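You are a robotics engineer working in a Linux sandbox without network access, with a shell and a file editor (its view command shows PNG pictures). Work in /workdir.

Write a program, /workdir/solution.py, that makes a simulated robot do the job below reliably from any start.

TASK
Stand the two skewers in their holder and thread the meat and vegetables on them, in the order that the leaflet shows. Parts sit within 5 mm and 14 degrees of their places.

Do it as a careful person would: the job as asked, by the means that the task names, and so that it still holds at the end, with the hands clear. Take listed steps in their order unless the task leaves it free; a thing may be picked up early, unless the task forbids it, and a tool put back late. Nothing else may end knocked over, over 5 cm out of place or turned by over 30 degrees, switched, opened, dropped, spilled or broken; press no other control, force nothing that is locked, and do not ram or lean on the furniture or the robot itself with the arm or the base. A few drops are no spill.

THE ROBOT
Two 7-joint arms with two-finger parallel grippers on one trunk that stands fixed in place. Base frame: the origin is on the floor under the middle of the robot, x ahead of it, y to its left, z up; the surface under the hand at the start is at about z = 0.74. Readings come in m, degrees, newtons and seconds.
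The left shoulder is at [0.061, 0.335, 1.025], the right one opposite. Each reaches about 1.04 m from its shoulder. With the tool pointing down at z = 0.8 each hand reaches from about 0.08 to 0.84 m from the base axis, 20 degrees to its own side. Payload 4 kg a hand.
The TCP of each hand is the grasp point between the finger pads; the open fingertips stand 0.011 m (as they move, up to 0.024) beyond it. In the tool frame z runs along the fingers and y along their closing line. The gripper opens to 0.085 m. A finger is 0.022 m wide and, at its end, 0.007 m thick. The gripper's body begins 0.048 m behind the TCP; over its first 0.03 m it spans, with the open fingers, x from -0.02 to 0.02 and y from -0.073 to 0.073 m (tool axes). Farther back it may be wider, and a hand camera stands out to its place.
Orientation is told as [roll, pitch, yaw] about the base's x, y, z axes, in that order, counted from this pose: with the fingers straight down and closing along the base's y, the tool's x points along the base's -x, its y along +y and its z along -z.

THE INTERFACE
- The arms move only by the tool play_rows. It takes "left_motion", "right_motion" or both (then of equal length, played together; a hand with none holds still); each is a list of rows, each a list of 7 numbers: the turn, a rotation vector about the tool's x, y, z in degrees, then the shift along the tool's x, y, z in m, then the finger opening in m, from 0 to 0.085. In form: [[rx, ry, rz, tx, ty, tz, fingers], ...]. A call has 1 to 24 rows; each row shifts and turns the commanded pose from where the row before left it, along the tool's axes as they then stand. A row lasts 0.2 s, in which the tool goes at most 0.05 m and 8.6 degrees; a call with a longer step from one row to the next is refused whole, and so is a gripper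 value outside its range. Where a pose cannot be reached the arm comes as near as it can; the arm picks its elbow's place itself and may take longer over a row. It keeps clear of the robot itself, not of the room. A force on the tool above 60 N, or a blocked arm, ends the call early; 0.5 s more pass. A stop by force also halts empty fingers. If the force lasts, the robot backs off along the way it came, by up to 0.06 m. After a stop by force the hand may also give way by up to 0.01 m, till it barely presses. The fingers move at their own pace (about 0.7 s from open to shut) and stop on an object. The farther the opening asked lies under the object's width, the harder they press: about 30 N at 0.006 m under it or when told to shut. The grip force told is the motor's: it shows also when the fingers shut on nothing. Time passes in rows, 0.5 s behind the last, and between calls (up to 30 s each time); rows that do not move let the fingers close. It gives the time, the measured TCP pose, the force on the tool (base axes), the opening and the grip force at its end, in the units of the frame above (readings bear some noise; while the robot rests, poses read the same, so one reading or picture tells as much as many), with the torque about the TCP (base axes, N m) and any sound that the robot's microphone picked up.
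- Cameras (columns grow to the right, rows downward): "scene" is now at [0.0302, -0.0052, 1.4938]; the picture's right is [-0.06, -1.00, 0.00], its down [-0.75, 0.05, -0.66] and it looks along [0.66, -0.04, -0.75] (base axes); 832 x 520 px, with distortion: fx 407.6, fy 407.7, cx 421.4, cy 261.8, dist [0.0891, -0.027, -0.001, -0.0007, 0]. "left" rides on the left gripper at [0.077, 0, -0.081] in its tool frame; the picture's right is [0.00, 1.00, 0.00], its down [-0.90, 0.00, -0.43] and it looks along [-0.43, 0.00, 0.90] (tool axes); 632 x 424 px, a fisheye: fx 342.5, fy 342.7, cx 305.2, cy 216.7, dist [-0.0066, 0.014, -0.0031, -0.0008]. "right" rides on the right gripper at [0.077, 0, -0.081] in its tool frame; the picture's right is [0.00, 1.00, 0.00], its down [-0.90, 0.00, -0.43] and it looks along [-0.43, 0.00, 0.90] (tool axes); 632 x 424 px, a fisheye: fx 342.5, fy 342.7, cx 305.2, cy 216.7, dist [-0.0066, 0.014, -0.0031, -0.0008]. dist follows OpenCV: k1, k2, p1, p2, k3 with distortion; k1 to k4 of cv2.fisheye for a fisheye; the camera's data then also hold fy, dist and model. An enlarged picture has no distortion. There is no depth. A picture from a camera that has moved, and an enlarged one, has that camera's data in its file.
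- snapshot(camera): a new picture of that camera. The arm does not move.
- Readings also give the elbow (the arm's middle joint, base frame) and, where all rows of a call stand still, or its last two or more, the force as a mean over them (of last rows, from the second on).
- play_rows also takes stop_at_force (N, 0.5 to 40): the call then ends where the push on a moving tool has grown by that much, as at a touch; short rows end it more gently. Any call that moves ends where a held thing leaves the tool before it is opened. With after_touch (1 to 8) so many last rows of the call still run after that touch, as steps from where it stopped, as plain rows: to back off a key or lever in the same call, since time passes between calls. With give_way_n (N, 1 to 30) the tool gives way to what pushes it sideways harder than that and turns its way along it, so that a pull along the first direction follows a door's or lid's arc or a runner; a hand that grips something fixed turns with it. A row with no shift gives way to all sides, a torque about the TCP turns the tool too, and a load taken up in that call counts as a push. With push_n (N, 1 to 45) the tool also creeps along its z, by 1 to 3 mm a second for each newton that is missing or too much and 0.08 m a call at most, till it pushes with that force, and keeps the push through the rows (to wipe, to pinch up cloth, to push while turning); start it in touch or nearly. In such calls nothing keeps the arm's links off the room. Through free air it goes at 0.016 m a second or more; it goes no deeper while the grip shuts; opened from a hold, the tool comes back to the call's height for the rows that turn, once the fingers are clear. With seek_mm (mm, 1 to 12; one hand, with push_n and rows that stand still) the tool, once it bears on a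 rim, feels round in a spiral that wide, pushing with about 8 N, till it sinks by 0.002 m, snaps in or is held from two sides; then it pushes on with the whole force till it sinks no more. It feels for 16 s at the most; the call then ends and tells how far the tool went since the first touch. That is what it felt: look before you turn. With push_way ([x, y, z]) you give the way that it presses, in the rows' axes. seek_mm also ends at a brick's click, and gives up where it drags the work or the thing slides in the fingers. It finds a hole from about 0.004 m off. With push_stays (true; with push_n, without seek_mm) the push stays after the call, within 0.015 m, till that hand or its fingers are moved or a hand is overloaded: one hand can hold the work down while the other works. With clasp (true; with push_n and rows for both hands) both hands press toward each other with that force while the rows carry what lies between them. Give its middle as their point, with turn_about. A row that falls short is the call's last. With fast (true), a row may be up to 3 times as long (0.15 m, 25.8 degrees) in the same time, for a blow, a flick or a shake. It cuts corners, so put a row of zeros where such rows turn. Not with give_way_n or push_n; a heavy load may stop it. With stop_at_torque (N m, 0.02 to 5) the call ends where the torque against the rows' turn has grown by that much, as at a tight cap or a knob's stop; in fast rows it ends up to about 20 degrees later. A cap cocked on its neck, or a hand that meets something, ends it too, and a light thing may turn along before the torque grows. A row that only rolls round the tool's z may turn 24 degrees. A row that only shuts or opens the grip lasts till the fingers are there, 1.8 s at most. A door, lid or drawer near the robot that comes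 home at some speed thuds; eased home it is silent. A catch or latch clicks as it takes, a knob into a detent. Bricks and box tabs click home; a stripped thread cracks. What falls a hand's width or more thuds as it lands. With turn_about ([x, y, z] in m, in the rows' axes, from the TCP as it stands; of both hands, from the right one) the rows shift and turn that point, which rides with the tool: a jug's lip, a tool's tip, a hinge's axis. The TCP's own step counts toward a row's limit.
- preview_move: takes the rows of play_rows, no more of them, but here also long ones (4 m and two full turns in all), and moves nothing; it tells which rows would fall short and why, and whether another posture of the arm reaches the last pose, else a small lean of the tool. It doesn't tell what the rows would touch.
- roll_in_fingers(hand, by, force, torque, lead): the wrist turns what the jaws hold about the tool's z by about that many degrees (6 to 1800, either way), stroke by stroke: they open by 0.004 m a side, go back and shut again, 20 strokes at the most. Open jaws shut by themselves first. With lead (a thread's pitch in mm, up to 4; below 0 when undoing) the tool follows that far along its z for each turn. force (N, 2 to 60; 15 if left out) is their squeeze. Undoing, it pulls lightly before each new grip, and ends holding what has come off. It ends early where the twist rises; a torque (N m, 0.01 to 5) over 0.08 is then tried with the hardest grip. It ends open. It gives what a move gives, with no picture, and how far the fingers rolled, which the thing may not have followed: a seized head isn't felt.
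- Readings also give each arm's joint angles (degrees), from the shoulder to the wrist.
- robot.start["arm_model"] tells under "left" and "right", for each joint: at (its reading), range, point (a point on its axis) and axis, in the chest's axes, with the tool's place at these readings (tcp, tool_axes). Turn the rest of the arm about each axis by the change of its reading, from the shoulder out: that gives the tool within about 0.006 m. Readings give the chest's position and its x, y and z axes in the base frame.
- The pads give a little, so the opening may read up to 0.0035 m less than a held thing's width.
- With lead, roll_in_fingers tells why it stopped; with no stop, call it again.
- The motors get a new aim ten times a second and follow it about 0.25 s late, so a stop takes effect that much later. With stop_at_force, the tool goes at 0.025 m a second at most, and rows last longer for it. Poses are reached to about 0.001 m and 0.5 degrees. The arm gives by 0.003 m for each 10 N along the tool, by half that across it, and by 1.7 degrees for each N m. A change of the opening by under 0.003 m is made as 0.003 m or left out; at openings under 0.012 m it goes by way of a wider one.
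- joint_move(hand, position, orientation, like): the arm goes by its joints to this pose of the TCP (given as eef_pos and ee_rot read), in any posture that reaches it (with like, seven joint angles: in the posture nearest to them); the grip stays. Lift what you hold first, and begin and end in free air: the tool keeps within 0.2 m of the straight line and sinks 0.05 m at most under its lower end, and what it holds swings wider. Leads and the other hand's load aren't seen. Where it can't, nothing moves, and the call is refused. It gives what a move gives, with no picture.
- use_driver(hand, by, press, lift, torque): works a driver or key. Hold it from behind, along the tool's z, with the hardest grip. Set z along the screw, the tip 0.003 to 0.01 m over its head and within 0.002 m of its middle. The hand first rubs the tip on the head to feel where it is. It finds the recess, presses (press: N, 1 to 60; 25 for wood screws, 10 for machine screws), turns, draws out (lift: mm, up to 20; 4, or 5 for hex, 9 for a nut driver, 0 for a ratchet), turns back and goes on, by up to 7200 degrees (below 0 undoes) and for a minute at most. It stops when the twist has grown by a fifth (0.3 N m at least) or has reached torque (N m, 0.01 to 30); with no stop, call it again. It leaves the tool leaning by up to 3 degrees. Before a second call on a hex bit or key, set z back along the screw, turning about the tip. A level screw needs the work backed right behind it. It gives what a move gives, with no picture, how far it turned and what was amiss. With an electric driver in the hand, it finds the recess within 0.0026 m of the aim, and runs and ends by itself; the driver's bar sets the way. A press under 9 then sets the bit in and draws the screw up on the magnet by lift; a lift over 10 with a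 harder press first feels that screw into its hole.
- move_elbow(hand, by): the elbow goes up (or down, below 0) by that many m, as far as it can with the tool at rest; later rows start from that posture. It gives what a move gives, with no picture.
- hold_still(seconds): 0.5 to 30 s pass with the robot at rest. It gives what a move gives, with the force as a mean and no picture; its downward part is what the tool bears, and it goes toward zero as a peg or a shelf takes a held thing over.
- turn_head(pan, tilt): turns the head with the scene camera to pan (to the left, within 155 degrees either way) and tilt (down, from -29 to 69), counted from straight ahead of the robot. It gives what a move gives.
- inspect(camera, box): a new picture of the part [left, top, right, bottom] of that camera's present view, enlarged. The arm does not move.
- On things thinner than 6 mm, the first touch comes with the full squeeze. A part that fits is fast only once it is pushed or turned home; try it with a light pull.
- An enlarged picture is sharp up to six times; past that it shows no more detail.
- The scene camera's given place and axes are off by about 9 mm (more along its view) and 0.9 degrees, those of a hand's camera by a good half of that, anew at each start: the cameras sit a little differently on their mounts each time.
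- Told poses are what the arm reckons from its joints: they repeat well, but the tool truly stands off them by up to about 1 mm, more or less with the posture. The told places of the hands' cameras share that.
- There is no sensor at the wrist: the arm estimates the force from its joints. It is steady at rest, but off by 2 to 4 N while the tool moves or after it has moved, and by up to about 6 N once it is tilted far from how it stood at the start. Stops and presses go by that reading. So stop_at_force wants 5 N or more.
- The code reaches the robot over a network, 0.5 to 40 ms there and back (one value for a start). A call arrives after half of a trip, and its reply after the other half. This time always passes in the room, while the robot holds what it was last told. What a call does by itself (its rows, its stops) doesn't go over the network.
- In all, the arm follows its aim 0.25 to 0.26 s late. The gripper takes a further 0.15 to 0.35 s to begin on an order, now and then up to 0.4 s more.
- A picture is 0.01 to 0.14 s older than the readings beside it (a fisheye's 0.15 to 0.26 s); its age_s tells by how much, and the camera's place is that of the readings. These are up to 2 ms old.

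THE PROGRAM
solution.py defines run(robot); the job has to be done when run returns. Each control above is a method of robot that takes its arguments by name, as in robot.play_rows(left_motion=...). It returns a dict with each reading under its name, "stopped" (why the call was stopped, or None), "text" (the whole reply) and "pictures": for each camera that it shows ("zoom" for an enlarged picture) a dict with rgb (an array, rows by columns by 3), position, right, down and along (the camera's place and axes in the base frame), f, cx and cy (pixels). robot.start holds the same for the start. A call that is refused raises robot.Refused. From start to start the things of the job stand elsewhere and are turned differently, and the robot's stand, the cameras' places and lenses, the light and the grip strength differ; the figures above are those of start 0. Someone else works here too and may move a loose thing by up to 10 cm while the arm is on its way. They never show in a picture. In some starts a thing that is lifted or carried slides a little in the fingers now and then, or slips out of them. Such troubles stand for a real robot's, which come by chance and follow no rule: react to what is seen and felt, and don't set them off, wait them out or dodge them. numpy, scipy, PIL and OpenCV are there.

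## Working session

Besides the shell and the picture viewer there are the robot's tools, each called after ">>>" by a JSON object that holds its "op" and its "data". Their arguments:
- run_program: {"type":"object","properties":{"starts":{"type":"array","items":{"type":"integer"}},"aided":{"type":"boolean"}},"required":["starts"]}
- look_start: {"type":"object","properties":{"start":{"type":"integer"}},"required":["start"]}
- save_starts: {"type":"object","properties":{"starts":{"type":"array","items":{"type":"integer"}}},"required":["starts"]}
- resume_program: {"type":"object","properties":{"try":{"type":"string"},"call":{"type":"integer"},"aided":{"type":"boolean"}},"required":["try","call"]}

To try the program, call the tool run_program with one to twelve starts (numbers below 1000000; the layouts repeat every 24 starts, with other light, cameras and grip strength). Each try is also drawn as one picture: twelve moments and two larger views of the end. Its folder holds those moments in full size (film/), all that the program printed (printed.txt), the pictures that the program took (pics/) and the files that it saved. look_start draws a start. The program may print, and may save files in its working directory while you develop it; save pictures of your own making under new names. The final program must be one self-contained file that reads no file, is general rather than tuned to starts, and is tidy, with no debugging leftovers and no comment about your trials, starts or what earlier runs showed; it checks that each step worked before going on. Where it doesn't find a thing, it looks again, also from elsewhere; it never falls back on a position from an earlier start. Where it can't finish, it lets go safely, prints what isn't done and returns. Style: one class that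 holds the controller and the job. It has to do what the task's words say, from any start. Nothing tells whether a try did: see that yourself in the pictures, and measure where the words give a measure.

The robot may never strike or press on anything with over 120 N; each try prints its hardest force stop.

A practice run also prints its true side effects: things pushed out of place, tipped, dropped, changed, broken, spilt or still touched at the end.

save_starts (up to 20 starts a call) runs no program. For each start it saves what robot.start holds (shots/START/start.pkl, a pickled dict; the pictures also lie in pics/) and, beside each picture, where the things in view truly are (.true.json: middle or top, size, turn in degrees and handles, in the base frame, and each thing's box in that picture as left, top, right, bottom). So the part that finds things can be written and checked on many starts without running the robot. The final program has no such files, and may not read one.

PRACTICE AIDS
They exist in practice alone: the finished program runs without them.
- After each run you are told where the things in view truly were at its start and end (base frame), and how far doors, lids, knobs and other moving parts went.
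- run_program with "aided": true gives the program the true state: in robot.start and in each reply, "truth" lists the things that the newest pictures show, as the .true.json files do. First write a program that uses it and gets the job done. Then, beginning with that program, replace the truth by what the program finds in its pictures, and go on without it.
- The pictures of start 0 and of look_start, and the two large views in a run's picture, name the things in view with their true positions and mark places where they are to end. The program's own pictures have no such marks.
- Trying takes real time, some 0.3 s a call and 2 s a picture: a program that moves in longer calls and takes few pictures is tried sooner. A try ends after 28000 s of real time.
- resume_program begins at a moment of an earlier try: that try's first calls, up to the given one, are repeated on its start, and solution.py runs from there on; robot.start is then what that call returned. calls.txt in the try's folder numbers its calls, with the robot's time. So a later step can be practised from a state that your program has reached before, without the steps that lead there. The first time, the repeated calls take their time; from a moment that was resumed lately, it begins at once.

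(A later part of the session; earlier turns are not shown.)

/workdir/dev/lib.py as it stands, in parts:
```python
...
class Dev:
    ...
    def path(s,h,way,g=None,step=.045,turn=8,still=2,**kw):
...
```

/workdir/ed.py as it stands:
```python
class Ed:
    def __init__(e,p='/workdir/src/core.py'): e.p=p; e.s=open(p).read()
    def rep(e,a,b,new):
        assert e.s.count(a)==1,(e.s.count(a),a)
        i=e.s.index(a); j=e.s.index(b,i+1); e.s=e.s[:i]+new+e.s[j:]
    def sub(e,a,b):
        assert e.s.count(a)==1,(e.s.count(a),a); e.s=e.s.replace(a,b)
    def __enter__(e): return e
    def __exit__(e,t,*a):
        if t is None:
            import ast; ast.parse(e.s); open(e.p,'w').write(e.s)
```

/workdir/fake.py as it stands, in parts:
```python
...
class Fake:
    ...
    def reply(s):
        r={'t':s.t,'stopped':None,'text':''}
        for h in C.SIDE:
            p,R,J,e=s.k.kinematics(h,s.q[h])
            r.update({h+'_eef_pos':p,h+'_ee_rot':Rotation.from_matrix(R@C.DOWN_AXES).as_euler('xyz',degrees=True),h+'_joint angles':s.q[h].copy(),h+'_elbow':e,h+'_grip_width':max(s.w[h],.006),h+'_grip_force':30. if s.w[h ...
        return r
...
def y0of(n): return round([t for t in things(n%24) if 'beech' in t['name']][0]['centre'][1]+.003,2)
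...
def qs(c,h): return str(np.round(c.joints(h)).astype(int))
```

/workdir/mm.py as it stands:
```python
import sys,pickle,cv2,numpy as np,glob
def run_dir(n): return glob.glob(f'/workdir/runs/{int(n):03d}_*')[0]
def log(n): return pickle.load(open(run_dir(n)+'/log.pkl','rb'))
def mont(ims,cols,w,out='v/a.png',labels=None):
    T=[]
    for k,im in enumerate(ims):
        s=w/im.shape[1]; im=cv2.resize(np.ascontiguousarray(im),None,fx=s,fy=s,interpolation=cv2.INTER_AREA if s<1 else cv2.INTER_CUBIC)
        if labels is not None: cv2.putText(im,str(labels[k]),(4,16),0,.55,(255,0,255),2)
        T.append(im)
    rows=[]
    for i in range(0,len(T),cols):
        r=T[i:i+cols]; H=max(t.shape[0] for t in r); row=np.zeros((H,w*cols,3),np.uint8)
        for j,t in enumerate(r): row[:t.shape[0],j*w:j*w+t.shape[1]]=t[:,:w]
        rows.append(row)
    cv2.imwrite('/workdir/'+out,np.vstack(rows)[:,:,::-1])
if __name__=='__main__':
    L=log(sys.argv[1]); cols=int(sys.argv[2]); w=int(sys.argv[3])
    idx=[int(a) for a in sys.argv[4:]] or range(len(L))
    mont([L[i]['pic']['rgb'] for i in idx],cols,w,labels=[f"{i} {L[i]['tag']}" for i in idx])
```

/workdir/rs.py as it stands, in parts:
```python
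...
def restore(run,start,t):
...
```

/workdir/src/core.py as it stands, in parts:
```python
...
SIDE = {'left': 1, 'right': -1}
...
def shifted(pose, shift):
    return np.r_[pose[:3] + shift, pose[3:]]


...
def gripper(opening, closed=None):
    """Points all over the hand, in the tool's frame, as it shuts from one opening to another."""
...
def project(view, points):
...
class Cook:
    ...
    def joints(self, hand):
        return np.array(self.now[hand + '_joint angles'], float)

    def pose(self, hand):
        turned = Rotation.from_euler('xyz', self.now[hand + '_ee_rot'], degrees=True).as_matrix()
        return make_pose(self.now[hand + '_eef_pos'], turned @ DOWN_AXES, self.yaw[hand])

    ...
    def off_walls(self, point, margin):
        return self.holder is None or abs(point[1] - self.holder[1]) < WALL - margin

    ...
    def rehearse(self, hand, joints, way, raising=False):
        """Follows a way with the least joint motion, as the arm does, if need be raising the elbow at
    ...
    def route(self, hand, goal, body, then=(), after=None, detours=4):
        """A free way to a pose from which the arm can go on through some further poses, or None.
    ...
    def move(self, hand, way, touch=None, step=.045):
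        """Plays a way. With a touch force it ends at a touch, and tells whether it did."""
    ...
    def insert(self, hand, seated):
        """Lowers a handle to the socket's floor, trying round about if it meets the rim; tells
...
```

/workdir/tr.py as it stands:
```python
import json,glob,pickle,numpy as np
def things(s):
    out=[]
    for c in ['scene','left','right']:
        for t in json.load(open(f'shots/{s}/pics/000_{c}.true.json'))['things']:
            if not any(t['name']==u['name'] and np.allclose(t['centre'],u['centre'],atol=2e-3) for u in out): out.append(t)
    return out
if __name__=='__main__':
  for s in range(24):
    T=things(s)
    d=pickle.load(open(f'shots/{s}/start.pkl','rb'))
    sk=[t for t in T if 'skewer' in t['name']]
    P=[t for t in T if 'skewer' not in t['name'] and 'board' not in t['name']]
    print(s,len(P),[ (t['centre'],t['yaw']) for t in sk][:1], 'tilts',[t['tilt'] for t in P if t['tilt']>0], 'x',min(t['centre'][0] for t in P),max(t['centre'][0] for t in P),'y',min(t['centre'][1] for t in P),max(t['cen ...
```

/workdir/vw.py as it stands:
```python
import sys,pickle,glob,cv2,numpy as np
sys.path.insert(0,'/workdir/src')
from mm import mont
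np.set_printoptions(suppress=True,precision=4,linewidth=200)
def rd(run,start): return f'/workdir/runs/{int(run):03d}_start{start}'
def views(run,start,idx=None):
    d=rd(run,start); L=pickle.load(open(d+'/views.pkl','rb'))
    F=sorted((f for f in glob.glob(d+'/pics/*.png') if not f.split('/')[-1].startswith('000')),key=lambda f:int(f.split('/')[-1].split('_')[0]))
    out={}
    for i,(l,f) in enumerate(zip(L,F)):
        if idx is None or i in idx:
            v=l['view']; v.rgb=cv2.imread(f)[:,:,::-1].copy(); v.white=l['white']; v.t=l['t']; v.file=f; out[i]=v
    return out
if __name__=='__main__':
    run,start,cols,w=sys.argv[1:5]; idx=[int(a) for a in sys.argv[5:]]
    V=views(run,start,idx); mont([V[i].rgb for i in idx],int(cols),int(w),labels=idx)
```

```bash
cd /workdir && cat > t20.py <<'E'
from rs import *
f,c,S=restore(21,32,246)
h='left'
print(c.holder, qs(c,h), c.pose(h))
goal=np.array([.6465,.130,.826,107,0,60])
st=c.rehearse(h,c.joints(h),[c.pose(h),goal,C.shifted(goal,(0,0,-.045))])
for s in st or []: print(s.pose, s.joints.round(), s.elbow)
print('from 240')
q=np.array([63,44,39,100,5,30,-16.]); f.q[h]=q; c.now=f.reply()
r=c.route(h,goal,C.gripper(.039),[C.shifted(goal,(0,0,-.045))])
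for s in r.steps: print(s.pose, s.joints.round(), s.elbow, s.swung)
E
python3 t20.py; grep -h "ey " runs/02[01]_start*/out.txt | head -0; python3 - <<'E'
import re,glob,sys
sys.path.insert(0,'/workdir')
from fake import y0of
rows=[]
for d in glob.glob('/workdir/runs/0[12]*_start*'):
    n=int(d.split('start')[1]); 
    try: L=open(d+'/out.txt').read().split('\n')
    except: continue
    y0=y0of(n)
    for l in L:
        m=re.match(r'   mv (\d+) (.) .* q \[([^\]]*)\] ey ([-0-9.]+)',l)
        if m: rows.append((round(abs(float(m[4])-y0),2),d.split('/')[-1],m[1],m[2],m[3]))
rows.sort(reverse=True)
seen=set()
for r in rows[:400]:
    k=(r[0],r[1],r[3])
    if k in seen: continue
    seen.add(k); print(r)
    if len(seen)>40: break
E
```

```text
[ 0.719 -0.1   -0.191] [ -8  45 -22 115  46 -18   6] [  0.61    0.123   0.824 125.785  -8.642  43.9  ]
from 240
[  0.576   0.117   0.848 155.542 -22.791  22.872] [ 60.  41.  36. 106.   6.  19. -12.] [0.204 0.091 1.339] False
[  0.583   0.118   0.846 150.688 -20.512  26.585] [ 54.  39.  31. 111.   8.   8.  -6.] [0.219 0.119 1.352] False
[  0.59    0.12    0.844 145.834 -18.233  30.298] [ 45.  37.  23. 115.  11.  -2.  -1.] [0.242 0.156 1.362] False
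[  0.597   0.121   0.842 140.979 -15.954  34.01 ] [ 32.  36.  13. 117.  17. -10.   2.] [0.27  0.203 1.366] False
[  0.604   0.122   0.839 136.125 -13.675  37.723] [ 19.  37.   2. 118.  26. -16.   3.] [0.299 0.254 1.363] False
[  0.611   0.123   0.837 131.271 -11.396  41.436] [  6.  39.  -8. 117.  37. -19.   2.] [0.324 0.308 1.351] False
[  0.618   0.125   0.835 126.417  -9.117  45.149] [ -6.  44. -18. 115.  51. -20.  -1.] [0.345 0.366 1.332] False
[  0.625   0.126   0.833 121.563  -6.837  48.862] [-17.  50. -29. 111.  68. -19.  -7.] [0.36  0.429 1.302] False
[  0.632   0.127   0.83  116.708  -4.558  52.574] [-26.  57. -38. 105.  96. -17. -25.] [0.37  0.489 1.26 ] False
[  0.639   0.129   0.828 111.854  -2.279  56.287] [-25.  59. -33.  99. 110. -29. -37.] [0.382 0.484 1.247] False
[  0.646   0.13    0.826 107.      0.     60.   ] [-24.  62. -29.  92. 118. -39. -43.] [0.396 0.483 1.226] False
(0.64, '017_start6', '320', 'l', '-34  60 -75  98  65  14  -3')
(0.63, '017_start5', '178', 'l', '-41  61 -64 108  38  20  39')
(0.62, '020_start41', '908', 'l', '-13  66 -37  63 -30  62 108')
(0.62, '018_start14', '264', 'l', '-29  64 -42 104  60 -19   4')
(0.62, '017_start2', '845', 'l', '-50  26 -49 129 -28  21  46')
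(0.62, '017_start17', '421', 'l', '-12  77 -52  75 -19  33 106')
(0.61, '021_start38', '238', 'l', '-27  63 -39 103  64 -21  -1')
(0.61, '020_start41', '910', 'l', '-12  60 -38  60 -30  67 101')
(0.61, '018_start7', '620', 'l', '-14  44 -32 104  68  -5 -19')
(0.61, '018_start14', '825', 'l', '-26  68 -46 109  47 -19  24')
(0.61, '018_start1', '654', 'l', '-36  66 -33  84 132 -42 -53')
(0.61, '017_start9', '326', 'r', ' -50   79 -101   96   67   40   12')
(0.61, '017_start17', '178', 'l', '-13  59 -34  78 -24  44  36')
(0.61, '011_start1', '38', 'l', '-64  38 -74 106 -87 -24 116')
(0.61, '011_start0', '77', 'l', '-53  31 -68 108 -83 -25 101')
(0.6, '021_start65', '966', 'l', '-10  59 -28  55   9  65  85')
(0.6, '021_start52', '770', 'l', '-35  43 -46  86   3  46   7')
(0.6, '021_start44', '597', 'l', '-41  37 -43 119 -14  25  32')
(0.6, '021_start38', '234', 'l', '-25  67 -35 102  60 -26   5')
(0.6, '021_start37', '621', 'l', '-44  35 -42 121 -18  24  35')
(0.6, '021_start35', '872', 'r', '-64  74 -77  97  33  21  48')
(0.6, '021_start27', '810', 'l', '-59  28 -54 115 -11  38  24')
(0.6, '020_start47', '857', 'l', '-40  38 -40 125 -20  19  41')
(0.6, '020_start41', '490', 'l', '-14  38 -31  97 -16  40  25')
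(0.6, '020_start31', '669', 'l', '-11  49 -28  75  27  39  -8')
(0.6, '020_start30', '762', 'l', '-37  41 -41 115  -8  14  24')
(0.6, '020_start29', '157', 'l', '-37  56 -48 107 -11  18  89')
(0.6, '020_start28', '952', 'l', '-34  45 -34  98 -11  32  24')
(0.6, '020_start26', '912', 'l', '-20  51 -42  93   4  33  10')
(0.6, '018_start7', '932', 'l', '-14  38 -43  75  -2  59   5')
(0.6, '018_start15', '444', 'r', '-52  73 -94  98  61  32  14')
(0.6, '018_start14', '831', 'l', '-26  68 -46 109  46 -19  24')
(0.6, '018_start14', '564', 'r', '-65  74 -59 107 -24  11 112')
(0.6, '018_start11', '904', 'r', '-65  74 -47 112  22 -28  49')
(0.6, '018_start11', '837', 'l', '-26  64 -31  90 120 -37 -45')
(0.6, '017_start6', '577', 'l', '-34  43 -42  84   0  48   8')
(0.6, '017_start3', '827', 'l', '-22  88 -65  40   7  76  98')
(0.6, '017_start17', '825', 'l', '-11  52 -46  84   4  26  63')
(0.6, '017_start0', '993', 'l', '-24  76 -30  64 137 -49 -61')
(0.6, '017_start0', '951', 'r', '-63  77 -52 103 -23  24 122')
(0.6, '012_start0', '276', 'l', '-27  60 -62  54  12  63  62')
```

```bash
cd /workdir && python3 - <<'E'
from ed import Ed
with Ed() as e:
    e.sub("""            outward = (elbow[1] - before[1]) * SIDE[hand] > .001
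""","""            outward = (elbow[1] - before[1]) * SIDE[hand] > .001
            overshoot = elbow + (elbow - before) / 2
""")
    e.sub("(outward and not self.off_walls(elbow, .11))","(outward and not self.off_walls(overshoot, .11))")
    e.sub("""                    continue
                self.move(hand, stage)
""","""                    continue
                if not self.rehearse(hand, self.joints(hand), [self.pose(hand), *stage]):
                    return False
                self.move(hand, stage)
""")
E
python3 t20.py | tail -22; grep -v "   pic\|   elbow" runs/021_start33/out.txt | sed 's/ err \[[^]]*\] q \[[^]]*\] ey [-0-9.]*//' | sed -n '/^1[0-9][0-9]\/.* > stand/,$p' | grep -v "   mv" | cut -c1-220 | head -70
```

```text
[ 0.719 -0.1   -0.191] [ -8  45 -22 115  46 -18   6] [  0.61    0.123   0.824 125.785  -8.642  43.9  ]
from 240
[  0.569   0.116   0.85  160.396 -25.071  19.159] [ 51.  40.  20.  99.  30.  34. -37.] [0.235 0.12  1.345] True
[  0.575   0.117   0.848 155.947 -22.981  22.563] [ 51.  38.  21. 105.  34.  23. -37.] [0.231 0.131 1.353] False
[  0.582   0.118   0.846 151.497 -20.892  25.966] [ 49.  37.  23. 110.  37.  12. -35.] [0.232 0.14  1.359] False
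[  0.588   0.119   0.844 147.047 -18.803  29.369] [ 47.  37.  25. 114.  41.   1. -33.] [0.237 0.149 1.36 ] False
[  0.595   0.12    0.842 142.598 -16.714  32.773] [ 43.  37.  25. 117.  44. -10. -30.] [0.25  0.16  1.359] False
[  0.601   0.122   0.84  138.148 -14.625  36.176] [ 37.  38.  24. 118.  48. -20. -28.] [0.269 0.178 1.357] False
[  0.608   0.123   0.838 133.698 -12.535  39.58 ] [ 30.  39.  22. 118.  53. -28. -26.] [0.292 0.2   1.351] False
[  0.614   0.124   0.836 129.248 -10.446  42.983] [ 24.  41.  20. 117.  60. -36. -25.] [0.315 0.224 1.342] False
[  0.621   0.125   0.834 124.799  -8.357  46.386] [ 18.  43.  18. 115.  67. -43. -26.] [0.338 0.247 1.329] False
[  0.627   0.126   0.832 120.349  -6.268  49.79 ] [ 13.  46.  17. 111.  74. -50. -27.] [0.36  0.268 1.313] False
[  0.634   0.128   0.83  115.899  -4.178  53.193] [  8.  50.  16. 106.  80. -56. -29.] [0.38  0.288 1.295] False
[  0.64    0.129   0.828 111.45   -2.089  56.597] [  5.  54.  15. 100.  86. -63. -31.] [0.399 0.306 1.273] False
[  0.646   0.13    0.826 107.      0.     60.   ] [  2.  58.  14.  93.  91. -69. -34.] [0.416 0.323 1.249] False
140/223 > stand {middle=[606.8 34.9 758.0] way=[0.2 -1000.0 0.0]}
140/223 > examine_skewer {middle=[606.8 34.9 758.0] way=[0.2 -1000.0 0.0]}
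   fingers r (0.0850) 0.0851 0.0
   stripe 2.027 [1.7 -0.1 -0.7]
   stripe 2.167 [-1.1 -0.0 -0.4]
   {middle=[604.0 26.4 760.6] way=[1.7 -1000.0 7.9]} [604.1 -33.3 761.1] TRUE [0.604, -0.053, 0.759] err [0.1 -1.6 2.3] yaw -180.0 tilt 90
149/235 > plan_skewer {middle=[604.0 26.4 760.6] way=[1.7 -1000.0 7.9]} [604.1 -33.3 761.1]
  235 -> {hand=right socket=left pose=[604.1 -39.0 776.8|90 0 -20] way=[937.0 -0.0 -349.4]}
   fingers r (0.0240) 0.0236 0.1
   stripe 2.302 [-0.5 -0.0 0.0]
   fingers r (0) 0.0059 33.5
   !! ['stopped in row 18 (right hand): the held thing left the tool; the commanded pose is now the measured one'] F [1.6, 2.5, -3.4] g 0.0 28.1
   fingers r (0) 0.0 28.2
TROUBLE what the right hand carried slipped out
165/255 > recover
165/255 > survey skewer
   stripes 0.08 0.51
   stripes 0.06 0.12
   la[646 354] la[651 190] la[714 303] ch[ 634 -291] ch[565 394] ch[804 329] pe[ 509 -120] pe[ 590 -427] on[ 693 -269] to[ 708 -519] ({middle=[559.0 33.7 758.0] way=[9.5 -1000.0 0.0]})
168/262 > stand {middle=[559.0 33.7 758.0] way=[9.5 -1000.0 0.0]}
168/262 > examine_skewer {middle=[559.0 33.7 758.0] way=[9.5 -1000.0 0.0]}
   fingers r (0.0850) 0.0851 0.2
   stripe 2.284 [1.5 -0.0 -0.6]
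   stripe 2.095 [-1.2 -0.0 -0.5]
   {middle=[556.4 26.0 760.6] way=[0.8 -1000.0 -1.9]} [556.4 -33.6 760.5] TRUE [0.556, -0.053, 0.759] err [0.5 -2.0 1.4] yaw 180.0 tilt 90
178/273 > plan_skewer {middle=[556.4 26.0 760.6] way=[0.8 -1000.0 -1.9]} [556.4 -33.6 760.5]
  273 -> {hand=right socket=left pose=[556.5 -39.3 776.2|90 0 -20] way=[940.3 0.0 -340.2]}
   fingers r (0.0240) 0.0239 0.0
   stripe 2.329 [-0.8 -0.0 0.0]
   fingers r (0) 0.0059 33.1
198/297 > skewer_in_hand right [0.0 -0.0 16.7] [940.3 0.0 -340.2]
  300 -> ([-2.4 -0.0 19.0], [945.3 0.0 -326.3])
   strayed
203/306 > insert right [702.8 9.9 839.4|180 0 71]
   !! ['stopped in row 3 (right hand): the force on the tool changed by as much as was asked; the commanded pose now l'] F [2.0, 2.2, 0.0] g 0.0059 33.9
   fingers r (0.0300) 0.0301 0.0
   share 1.00
217/323 > survey skewer
   stripes 0.04 0.13
   stripes 0.11 0.02
   fingers r (0.0850) 0.0851 0.0
   stripes 0.01 0.15
   stripes 0.14 0.02
   stripes 0.04 0.07
   stripes 0.11 0.02
TROUBLE no loose skewer is to be seen
251/370 > recover
251/370 > survey skewer
   stripes 0.10 0.02
   stripes 0.06 0.12
   stripes 0.10 0.03
   stripes 0.01 0.15
   stripes 0.14 0.02
   stripes 0.01 0.09
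   stripes 0.11 0.03
   stripes 0.12 0.02
TROUBLE no loose skewer is to be seen
284/419 > recover
284/419 > survey skewer
   stripes 0.04 0.12
   stripes 0.06 0.11
   stripes 0.10 0.02
   stripes 0.02 0.15
   stripes 0.13 0.02
   stripes 0.02 0.07
   stripes 0.10 0.03
   stripes 0.11 0.02
   stripes 0.06 0.21
TROUBLE no loose skewer is to be seen
317/464 > recover
```

View /workdir/runs/021_start33/film.png

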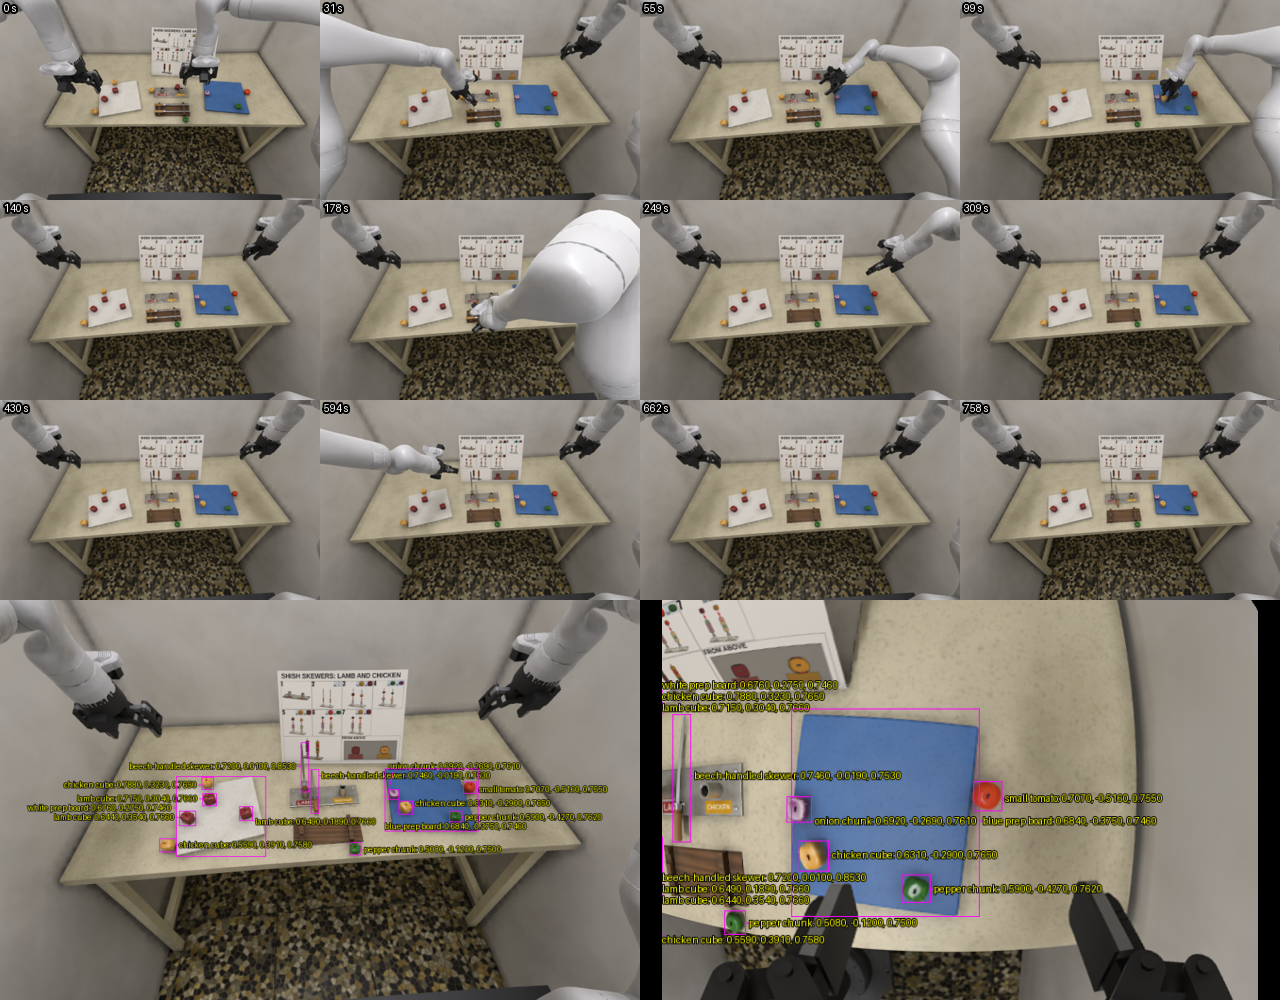

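```bash
cd /workdir && python3 - <<'E'
import re,glob
tot=0
for d in sorted(glob.glob('runs/0*_start*')):
    try: L=open(d+'/out.txt').read().split('\n')
    except: continue
    if not any('> stand' in l for l in L): continue
    tot+=1
    last=None
    for i,l in enumerate(L):
        m=re.match(r'(\d+)/\d+ > (stand|thread|take|put|survey)\b',l)
        if m: last=m[2]
        if 'TROUBLE' in l and last=='stand':
            nxt=[x for x in L[i:i+400] if 'TRUE' in x and 'way=' in x][:2]
            print(d[5:],l[:70]); 
            for x in nxt: print('      ',x[x.index('TRUE'):][:90])
print(tot)
E
grep -c "slipped out" runs/0{17,18,20,21}_start*/out.txt | grep -v ":0"
```

```text
011_start1 TROUBLE the handle does not go into the socket
       TRUE [0.556, -0.053, 0.759] err [-1.0 0.2 2.5] yaw 180.0 tilt 90
       TRUE [0.604, -0.053, 0.759] err [-0.5 0.1 1.8] yaw -180.0 tilt 90
011_start1 TROUBLE the handle does not go into the socket
       TRUE [0.604, -0.053, 0.759] err [-0.5 0.1 1.8] yaw -180.0 tilt 90
       TRUE [0.557, -0.053, 0.759] err [-0.8 -0.1 2.2] yaw 180.0 tilt 90
011_start1 TROUBLE the handle does not go into the socket
       TRUE [0.557, -0.053, 0.759] err [-0.8 -0.1 2.2] yaw 180.0 tilt 90
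       TRUE [0.604, -0.054, 0.759] err [-0.5 -0.3 1.2] yaw -180.0 tilt 90
011_start1 TROUBLE the left arm has no free way
       TRUE [0.604, -0.054, 0.759] err [-0.5 -0.3 1.2] yaw -180.0 tilt 90
       TRUE [0.556, -0.054, 0.759] err [-0.4 0.4 2.2] yaw 180.0 tilt 90
011_start1 TROUBLE the left arm has no free way
       TRUE [0.556, -0.054, 0.759] err [-0.4 0.4 2.2] yaw 180.0 tilt 90
       TRUE [0.555, -0.055, 0.759] err [-0.5 0.5 2.2] yaw 180.0 tilt 90
011_start1 TROUBLE the handle does not go into the socket
       TRUE [0.555, -0.055, 0.759] err [-0.5 0.5 2.2] yaw 180.0 tilt 90
       TRUE [0.555, -0.054, 0.759] err [-0.6 -0.1 1.9] yaw 180.0 tilt 90
011_start1 TROUBLE there is no way to look at the skewer
       TRUE [0.555, -0.055, 0.759] err [-0.5 0.5 2.2] yaw 180.0 tilt 90
       TRUE [0.555, -0.054, 0.759] err [-0.6 -0.1 1.9] yaw 180.0 tilt 90
011_start1 TROUBLE the handle does not go into the socket
       TRUE [0.555, -0.054, 0.759] err [-0.6 -0.1 1.9] yaw 180.0 tilt 90
011_start1 TROUBLE there is no way to look at the skewer
       TRUE [0.555, -0.054, 0.759] err [-0.6 -0.1 1.9] yaw 180.0 tilt 90
011_start1 TROUBLE the left arm has no free way
012_start0 TROUBLE what the right hand carried slipped out
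       TRUE [0.557, -0.106, 0.759] err [-0.9 -1.0 0.7] yaw -179.0 tilt 90
017_start6 TROUBLE what the right hand carried slipped out
       TRUE [0.556, -0.103, 0.759] err [-0.5 -2.4 0.7] yaw 180.0 tilt 90
       TRUE [0.607, -0.101, 0.759] err [-0.4 -1.9 1.3] yaw -178.0 tilt 90
018_start22 TROUBLE what the right hand carried slipped out
       TRUE [0.556, -0.103, 0.759] err [-0.4 -1.1 1.3] yaw 180.0 tilt 90
       TRUE [0.607, -0.103, 0.759] err [0.0 -0.8 1.5] yaw -178.0 tilt 90
018_start22 TROUBLE what the right hand carried slipped out
       TRUE [0.627, -0.102, 0.755] err [-1.9 -0.4 0.8] yaw -8.0 tilt 86
018_start22 TROUBLE the blade is not where it was
       TRUE [0.627, -0.102, 0.755] err [-1.9 -0.4 0.8] yaw -8.0 tilt 86
020_start41 TROUBLE there is no way to take the skewer
       TRUE [0.604, -0.203, 0.759] err [-0.1 -0.6 1.5] yaw -180.0 tilt 90
       TRUE [0.556, -0.203, 0.759] err [0.5 -1.9 3.6] yaw 180.0 tilt 90
020_start41 TROUBLE there is no way to take the skewer
       TRUE [0.556, -0.203, 0.759] err [0.5 -1.9 3.6] yaw 180.0 tilt 90
       TRUE [0.604, -0.203, 0.759] err [0.1 -1.9 1.1] yaw -180.0 tilt 90
020_start41 TROUBLE there is no way to take the skewer
       TRUE [0.604, -0.203, 0.759] err [0.1 -1.9 1.1] yaw -180.0 tilt 90
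       TRUE [0.556, -0.203, 0.759] err [-0.3 -0.5 0.1] yaw 180.0 tilt 90
020_start41 TROUBLE there is no way to take the skewer
       TRUE [0.556, -0.203, 0.759] err [-0.3 -0.5 0.1] yaw 180.0 tilt 90
       TRUE [0.604, -0.203, 0.759] err [-0.0 -1.9 1.5] yaw -180.0 tilt 90
020_start41 TROUBLE there is no way to take the skewer
       TRUE [0.604, -0.203, 0.759] err [-0.0 -1.9 1.5] yaw -180.0 tilt 90
       TRUE [0.556, -0.203, 0.759] err [0.4 -1.8 2.4] yaw 180.0 tilt 90
020_start41 TROUBLE there is no way to take the skewer
       TRUE [0.556, -0.203, 0.759] err [0.4 -1.8 2.4] yaw 180.0 tilt 90
       TRUE [0.604, -0.203, 0.759] err [0.0 -0.6 1.7] yaw -180.0 tilt 90
020_start41 TROUBLE there is no way to take the skewer
       TRUE [0.604, -0.203, 0.759] err [0.0 -0.6 1.7] yaw -180.0 tilt 90
       TRUE [0.556, -0.203, 0.759] err [0.0 -1.9 2.0] yaw 180.0 tilt 90
021_start33 TROUBLE what the right hand carried slipped out
       TRUE [0.556, -0.053, 0.759] err [0.5 -2.0 1.4] yaw 180.0 tilt 90
       TRUE [0.746, -0.019, 0.753] err [1.0 -1.2 2.3] yaw -92.0 tilt 96
021_start33 TROUBLE there is no way to take the skewer
       TRUE [0.746, -0.019, 0.753] err [0.4 -0.7 -0.2] yaw -92.0 tilt 96
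021_start33 TROUBLE there is no way to take the skewer
53
runs/017_start0/out.txt:1
runs/017_start17/out.txt:2
runs/017_start18/out.txt:1
runs/017_start6/out.txt:3
runs/018_start19/out.txt:2
runs/018_start22/out.txt:3
runs/018_start23/out.txt:3
runs/018_start7/out.txt:1
runs/020_start28/out.txt:1
runs/020_start36/out.txt:1
runs/020_start47/out.txt:1
runs/021_start33/out.txt:1
runs/021_start34/out.txt:1
runs/021_start38/out.txt:3
runs/021_start65/out.txt:1
```

```bash
cd /workdir && grep -n "   pic" runs/021_start33/out.txt | awk '{print $1,$3,$4}' | sed -n '28,60p' | tr '\n' ';'; grep -n "> survey\|TROUBLE" runs/021_start33/out.txt | head -20 | cut -c1-100; cat vw.py
```

```text
82: 27 right;89: 28 right;101: 29 scene;102: 30 scene;110: 31 right;113: 32 right;121: 33 right;132: 34 scene;133: 35 scene;141: 36 right;144: 37 right;152: 38 right;162: 39 scene;178: 40 scene;181: 41 scene;182: 42 scene;187: 43 left;194: 44 right;197: 45 left;202: 46 right;205: 47 left;210: 48 right;215: 49 scene;216: 50 scene;220: 51 left;226: 52 right;231: 53 left;236: 54 right;241: 55 left;245: 56 right;250: 57 scene;251: 58 scene;256: 59 left;42:66/116 > survey skewer
70:104/164 > survey skewer
99:136/214 > survey skewer
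128:TROUBLE what the right hand carried slipped out
130:165/255 > survey skewer
180:217/323 > survey skewer
212:TROUBLE no loose skewer is to be seen
214:251/370 > survey skewer
247:TROUBLE no loose skewer is to be seen
249:284/419 > survey skewer
283:TROUBLE no loose skewer is to be seen
285:317/464 > survey skewer
315:TROUBLE no loose skewer is to be seen
317:350/507 > survey skewer
351:TROUBLE no loose skewer is to be seen
353:383/550 > survey skewer
387:TROUBLE no loose skewer is to be seen
389:416/599 > survey skewer
432:TROUBLE there is no way to take the skewer
434:454/652 > survey skewer
import sys,pickle,glob,cv2,numpy as np
sys.path.insert(0,'/workdir/src')
from mm import mont
np.set_printoptions(suppress=True,precision=4,linewidth=200)
def rd(run,start): return f'/workdir/runs/{int(run):03d}_start{start}'
def views(run,start,idx=None):
    d=rd(run,start); L=pickle.load(open(d+'/views.pkl','rb'))
    F=sorted((f for f in glob.glob(d+'/pics/*.png') if not f.split('/')[-1].startswith('000')),key=lambda f:int(f.split('/')[-1].split('_')[0]))
    out={}
    for i,(l,f) in enumerate(zip(L,F)):
        if idx is None or i in idx:
            v=l['view']; v.rgb=cv2.imread(f)[:,:,::-1].copy(); v.white=l['white']; v.t=l['t']; v.file=f; out[i]=v
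    return out
if __name__=='__main__':
    run,start,cols,w=sys.argv[1:5]; idx=[int(a) for a in sys.argv[5:]]
    V=views(run,start,idx); mont([V[i].rgb for i in idx],int(cols),int(w),labels=idx)
```

```bash
cd /workdir && python3 - <<'E'
from vw import *
import core as C
V=views(21,33,[34,35,43,44,45,46,47,48])
P=np.array([[.64,-.019,.753],[.85,-.019,.753]])
ims=[]
for i,v in V.items():
    p=C.project(v,P); m=p.mean(0); r=max(np.linalg.norm(p[0]-p[1])*.75,60)
    x0,y0=np.maximum((m-r).astype(int),0); im=v.rgb[y0:int(m[1]+r),x0:int(m[0]+r)]
    print(i,v.rgb.shape,r)
    ims.append(cv2.resize(im,(400,400),interpolation=cv2.INTER_CUBIC) if im.size else np.zeros((400,400,3),np.uint8))
mont(ims,4,400,labels=list(V))
E
cat mm.py; grep -h "stripes" runs/0{18,20,21}_start*/out.txt | awk '{m=$2>$3?$2:$3; b=int(m*20)/20; h[b]++} END{for(k in h) print k,h[k]}' | sort -n
```

```text
34 (518, 832, 3) 124.95483367942063
35 (518, 832, 3) 127.28732390810313
43 (424, 632, 3) 132.38294709038297
44 (424, 632, 3) 127.40199425667109
45 (424, 632, 3) 128.6726277245082
46 (424, 632, 3) 128.9751850786664
47 (424, 632, 3) 115.87956982744015
48 (424, 632, 3) 111.21595449078428
import sys,pickle,cv2,numpy as np,glob
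def run_dir(n): return glob.glob(f'/workdir/runs/{int(n):03d}_*')[0]
def log(n): return pickle.load(open(run_dir(n)+'/log.pkl','rb'))
def mont(ims,cols,w,out='v/a.png',labels=None):
    T=[]
    for k,im in enumerate(ims):
        s=w/im.shape[1]; im=cv2.resize(np.ascontiguousarray(im),None,fx=s,fy=s,interpolation=cv2.INTER_AREA if s<1 else cv2.INTER_CUBIC)
        if labels is not None: cv2.putText(im,str(labels[k]),(4,16),0,.55,(255,0,255),2)
        T.append(im)
    rows=[]
    for i in range(0,len(T),cols):
        r=T[i:i+cols]; H=max(t.shape[0] for t in r); row=np.zeros((H,w*cols,3),np.uint8)
        for j,t in enumerate(r): row[:t.shape[0],j*w:j*w+t.shape[1]]=t[:,:w]
        rows.append(row)
    cv2.imwrite('/workdir/'+out,np.vstack(rows)[:,:,::-1])
if __name__=='__main__':
    L=log(sys.argv[1]); cols=int(sys.argv[2]); w=int(sys.argv[3])
    idx=[int(a) for a in sys.argv[4:]] or range(len(L))
    mont([L[i]['pic']['rgb'] for i in idx],cols,w,labels=[f"{i} {L[i]['tag']}" for i in idx])
0 3
0.05 20
0.1 80
0.15 7
0.2 11
0.3 2
0.35 8
0.4 25
0.45 17
0.5 27
0.55 36
0.6 20
0.65 22
0.7 31
0.75 21
0.8 14
0.85 15
0.9 12
0.95 12
1 13
1.05 22
1.1 7
1.15 17
1.2 9
1.25 9
1.3 4
1.35 10
1.4 2
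1.45 1
```

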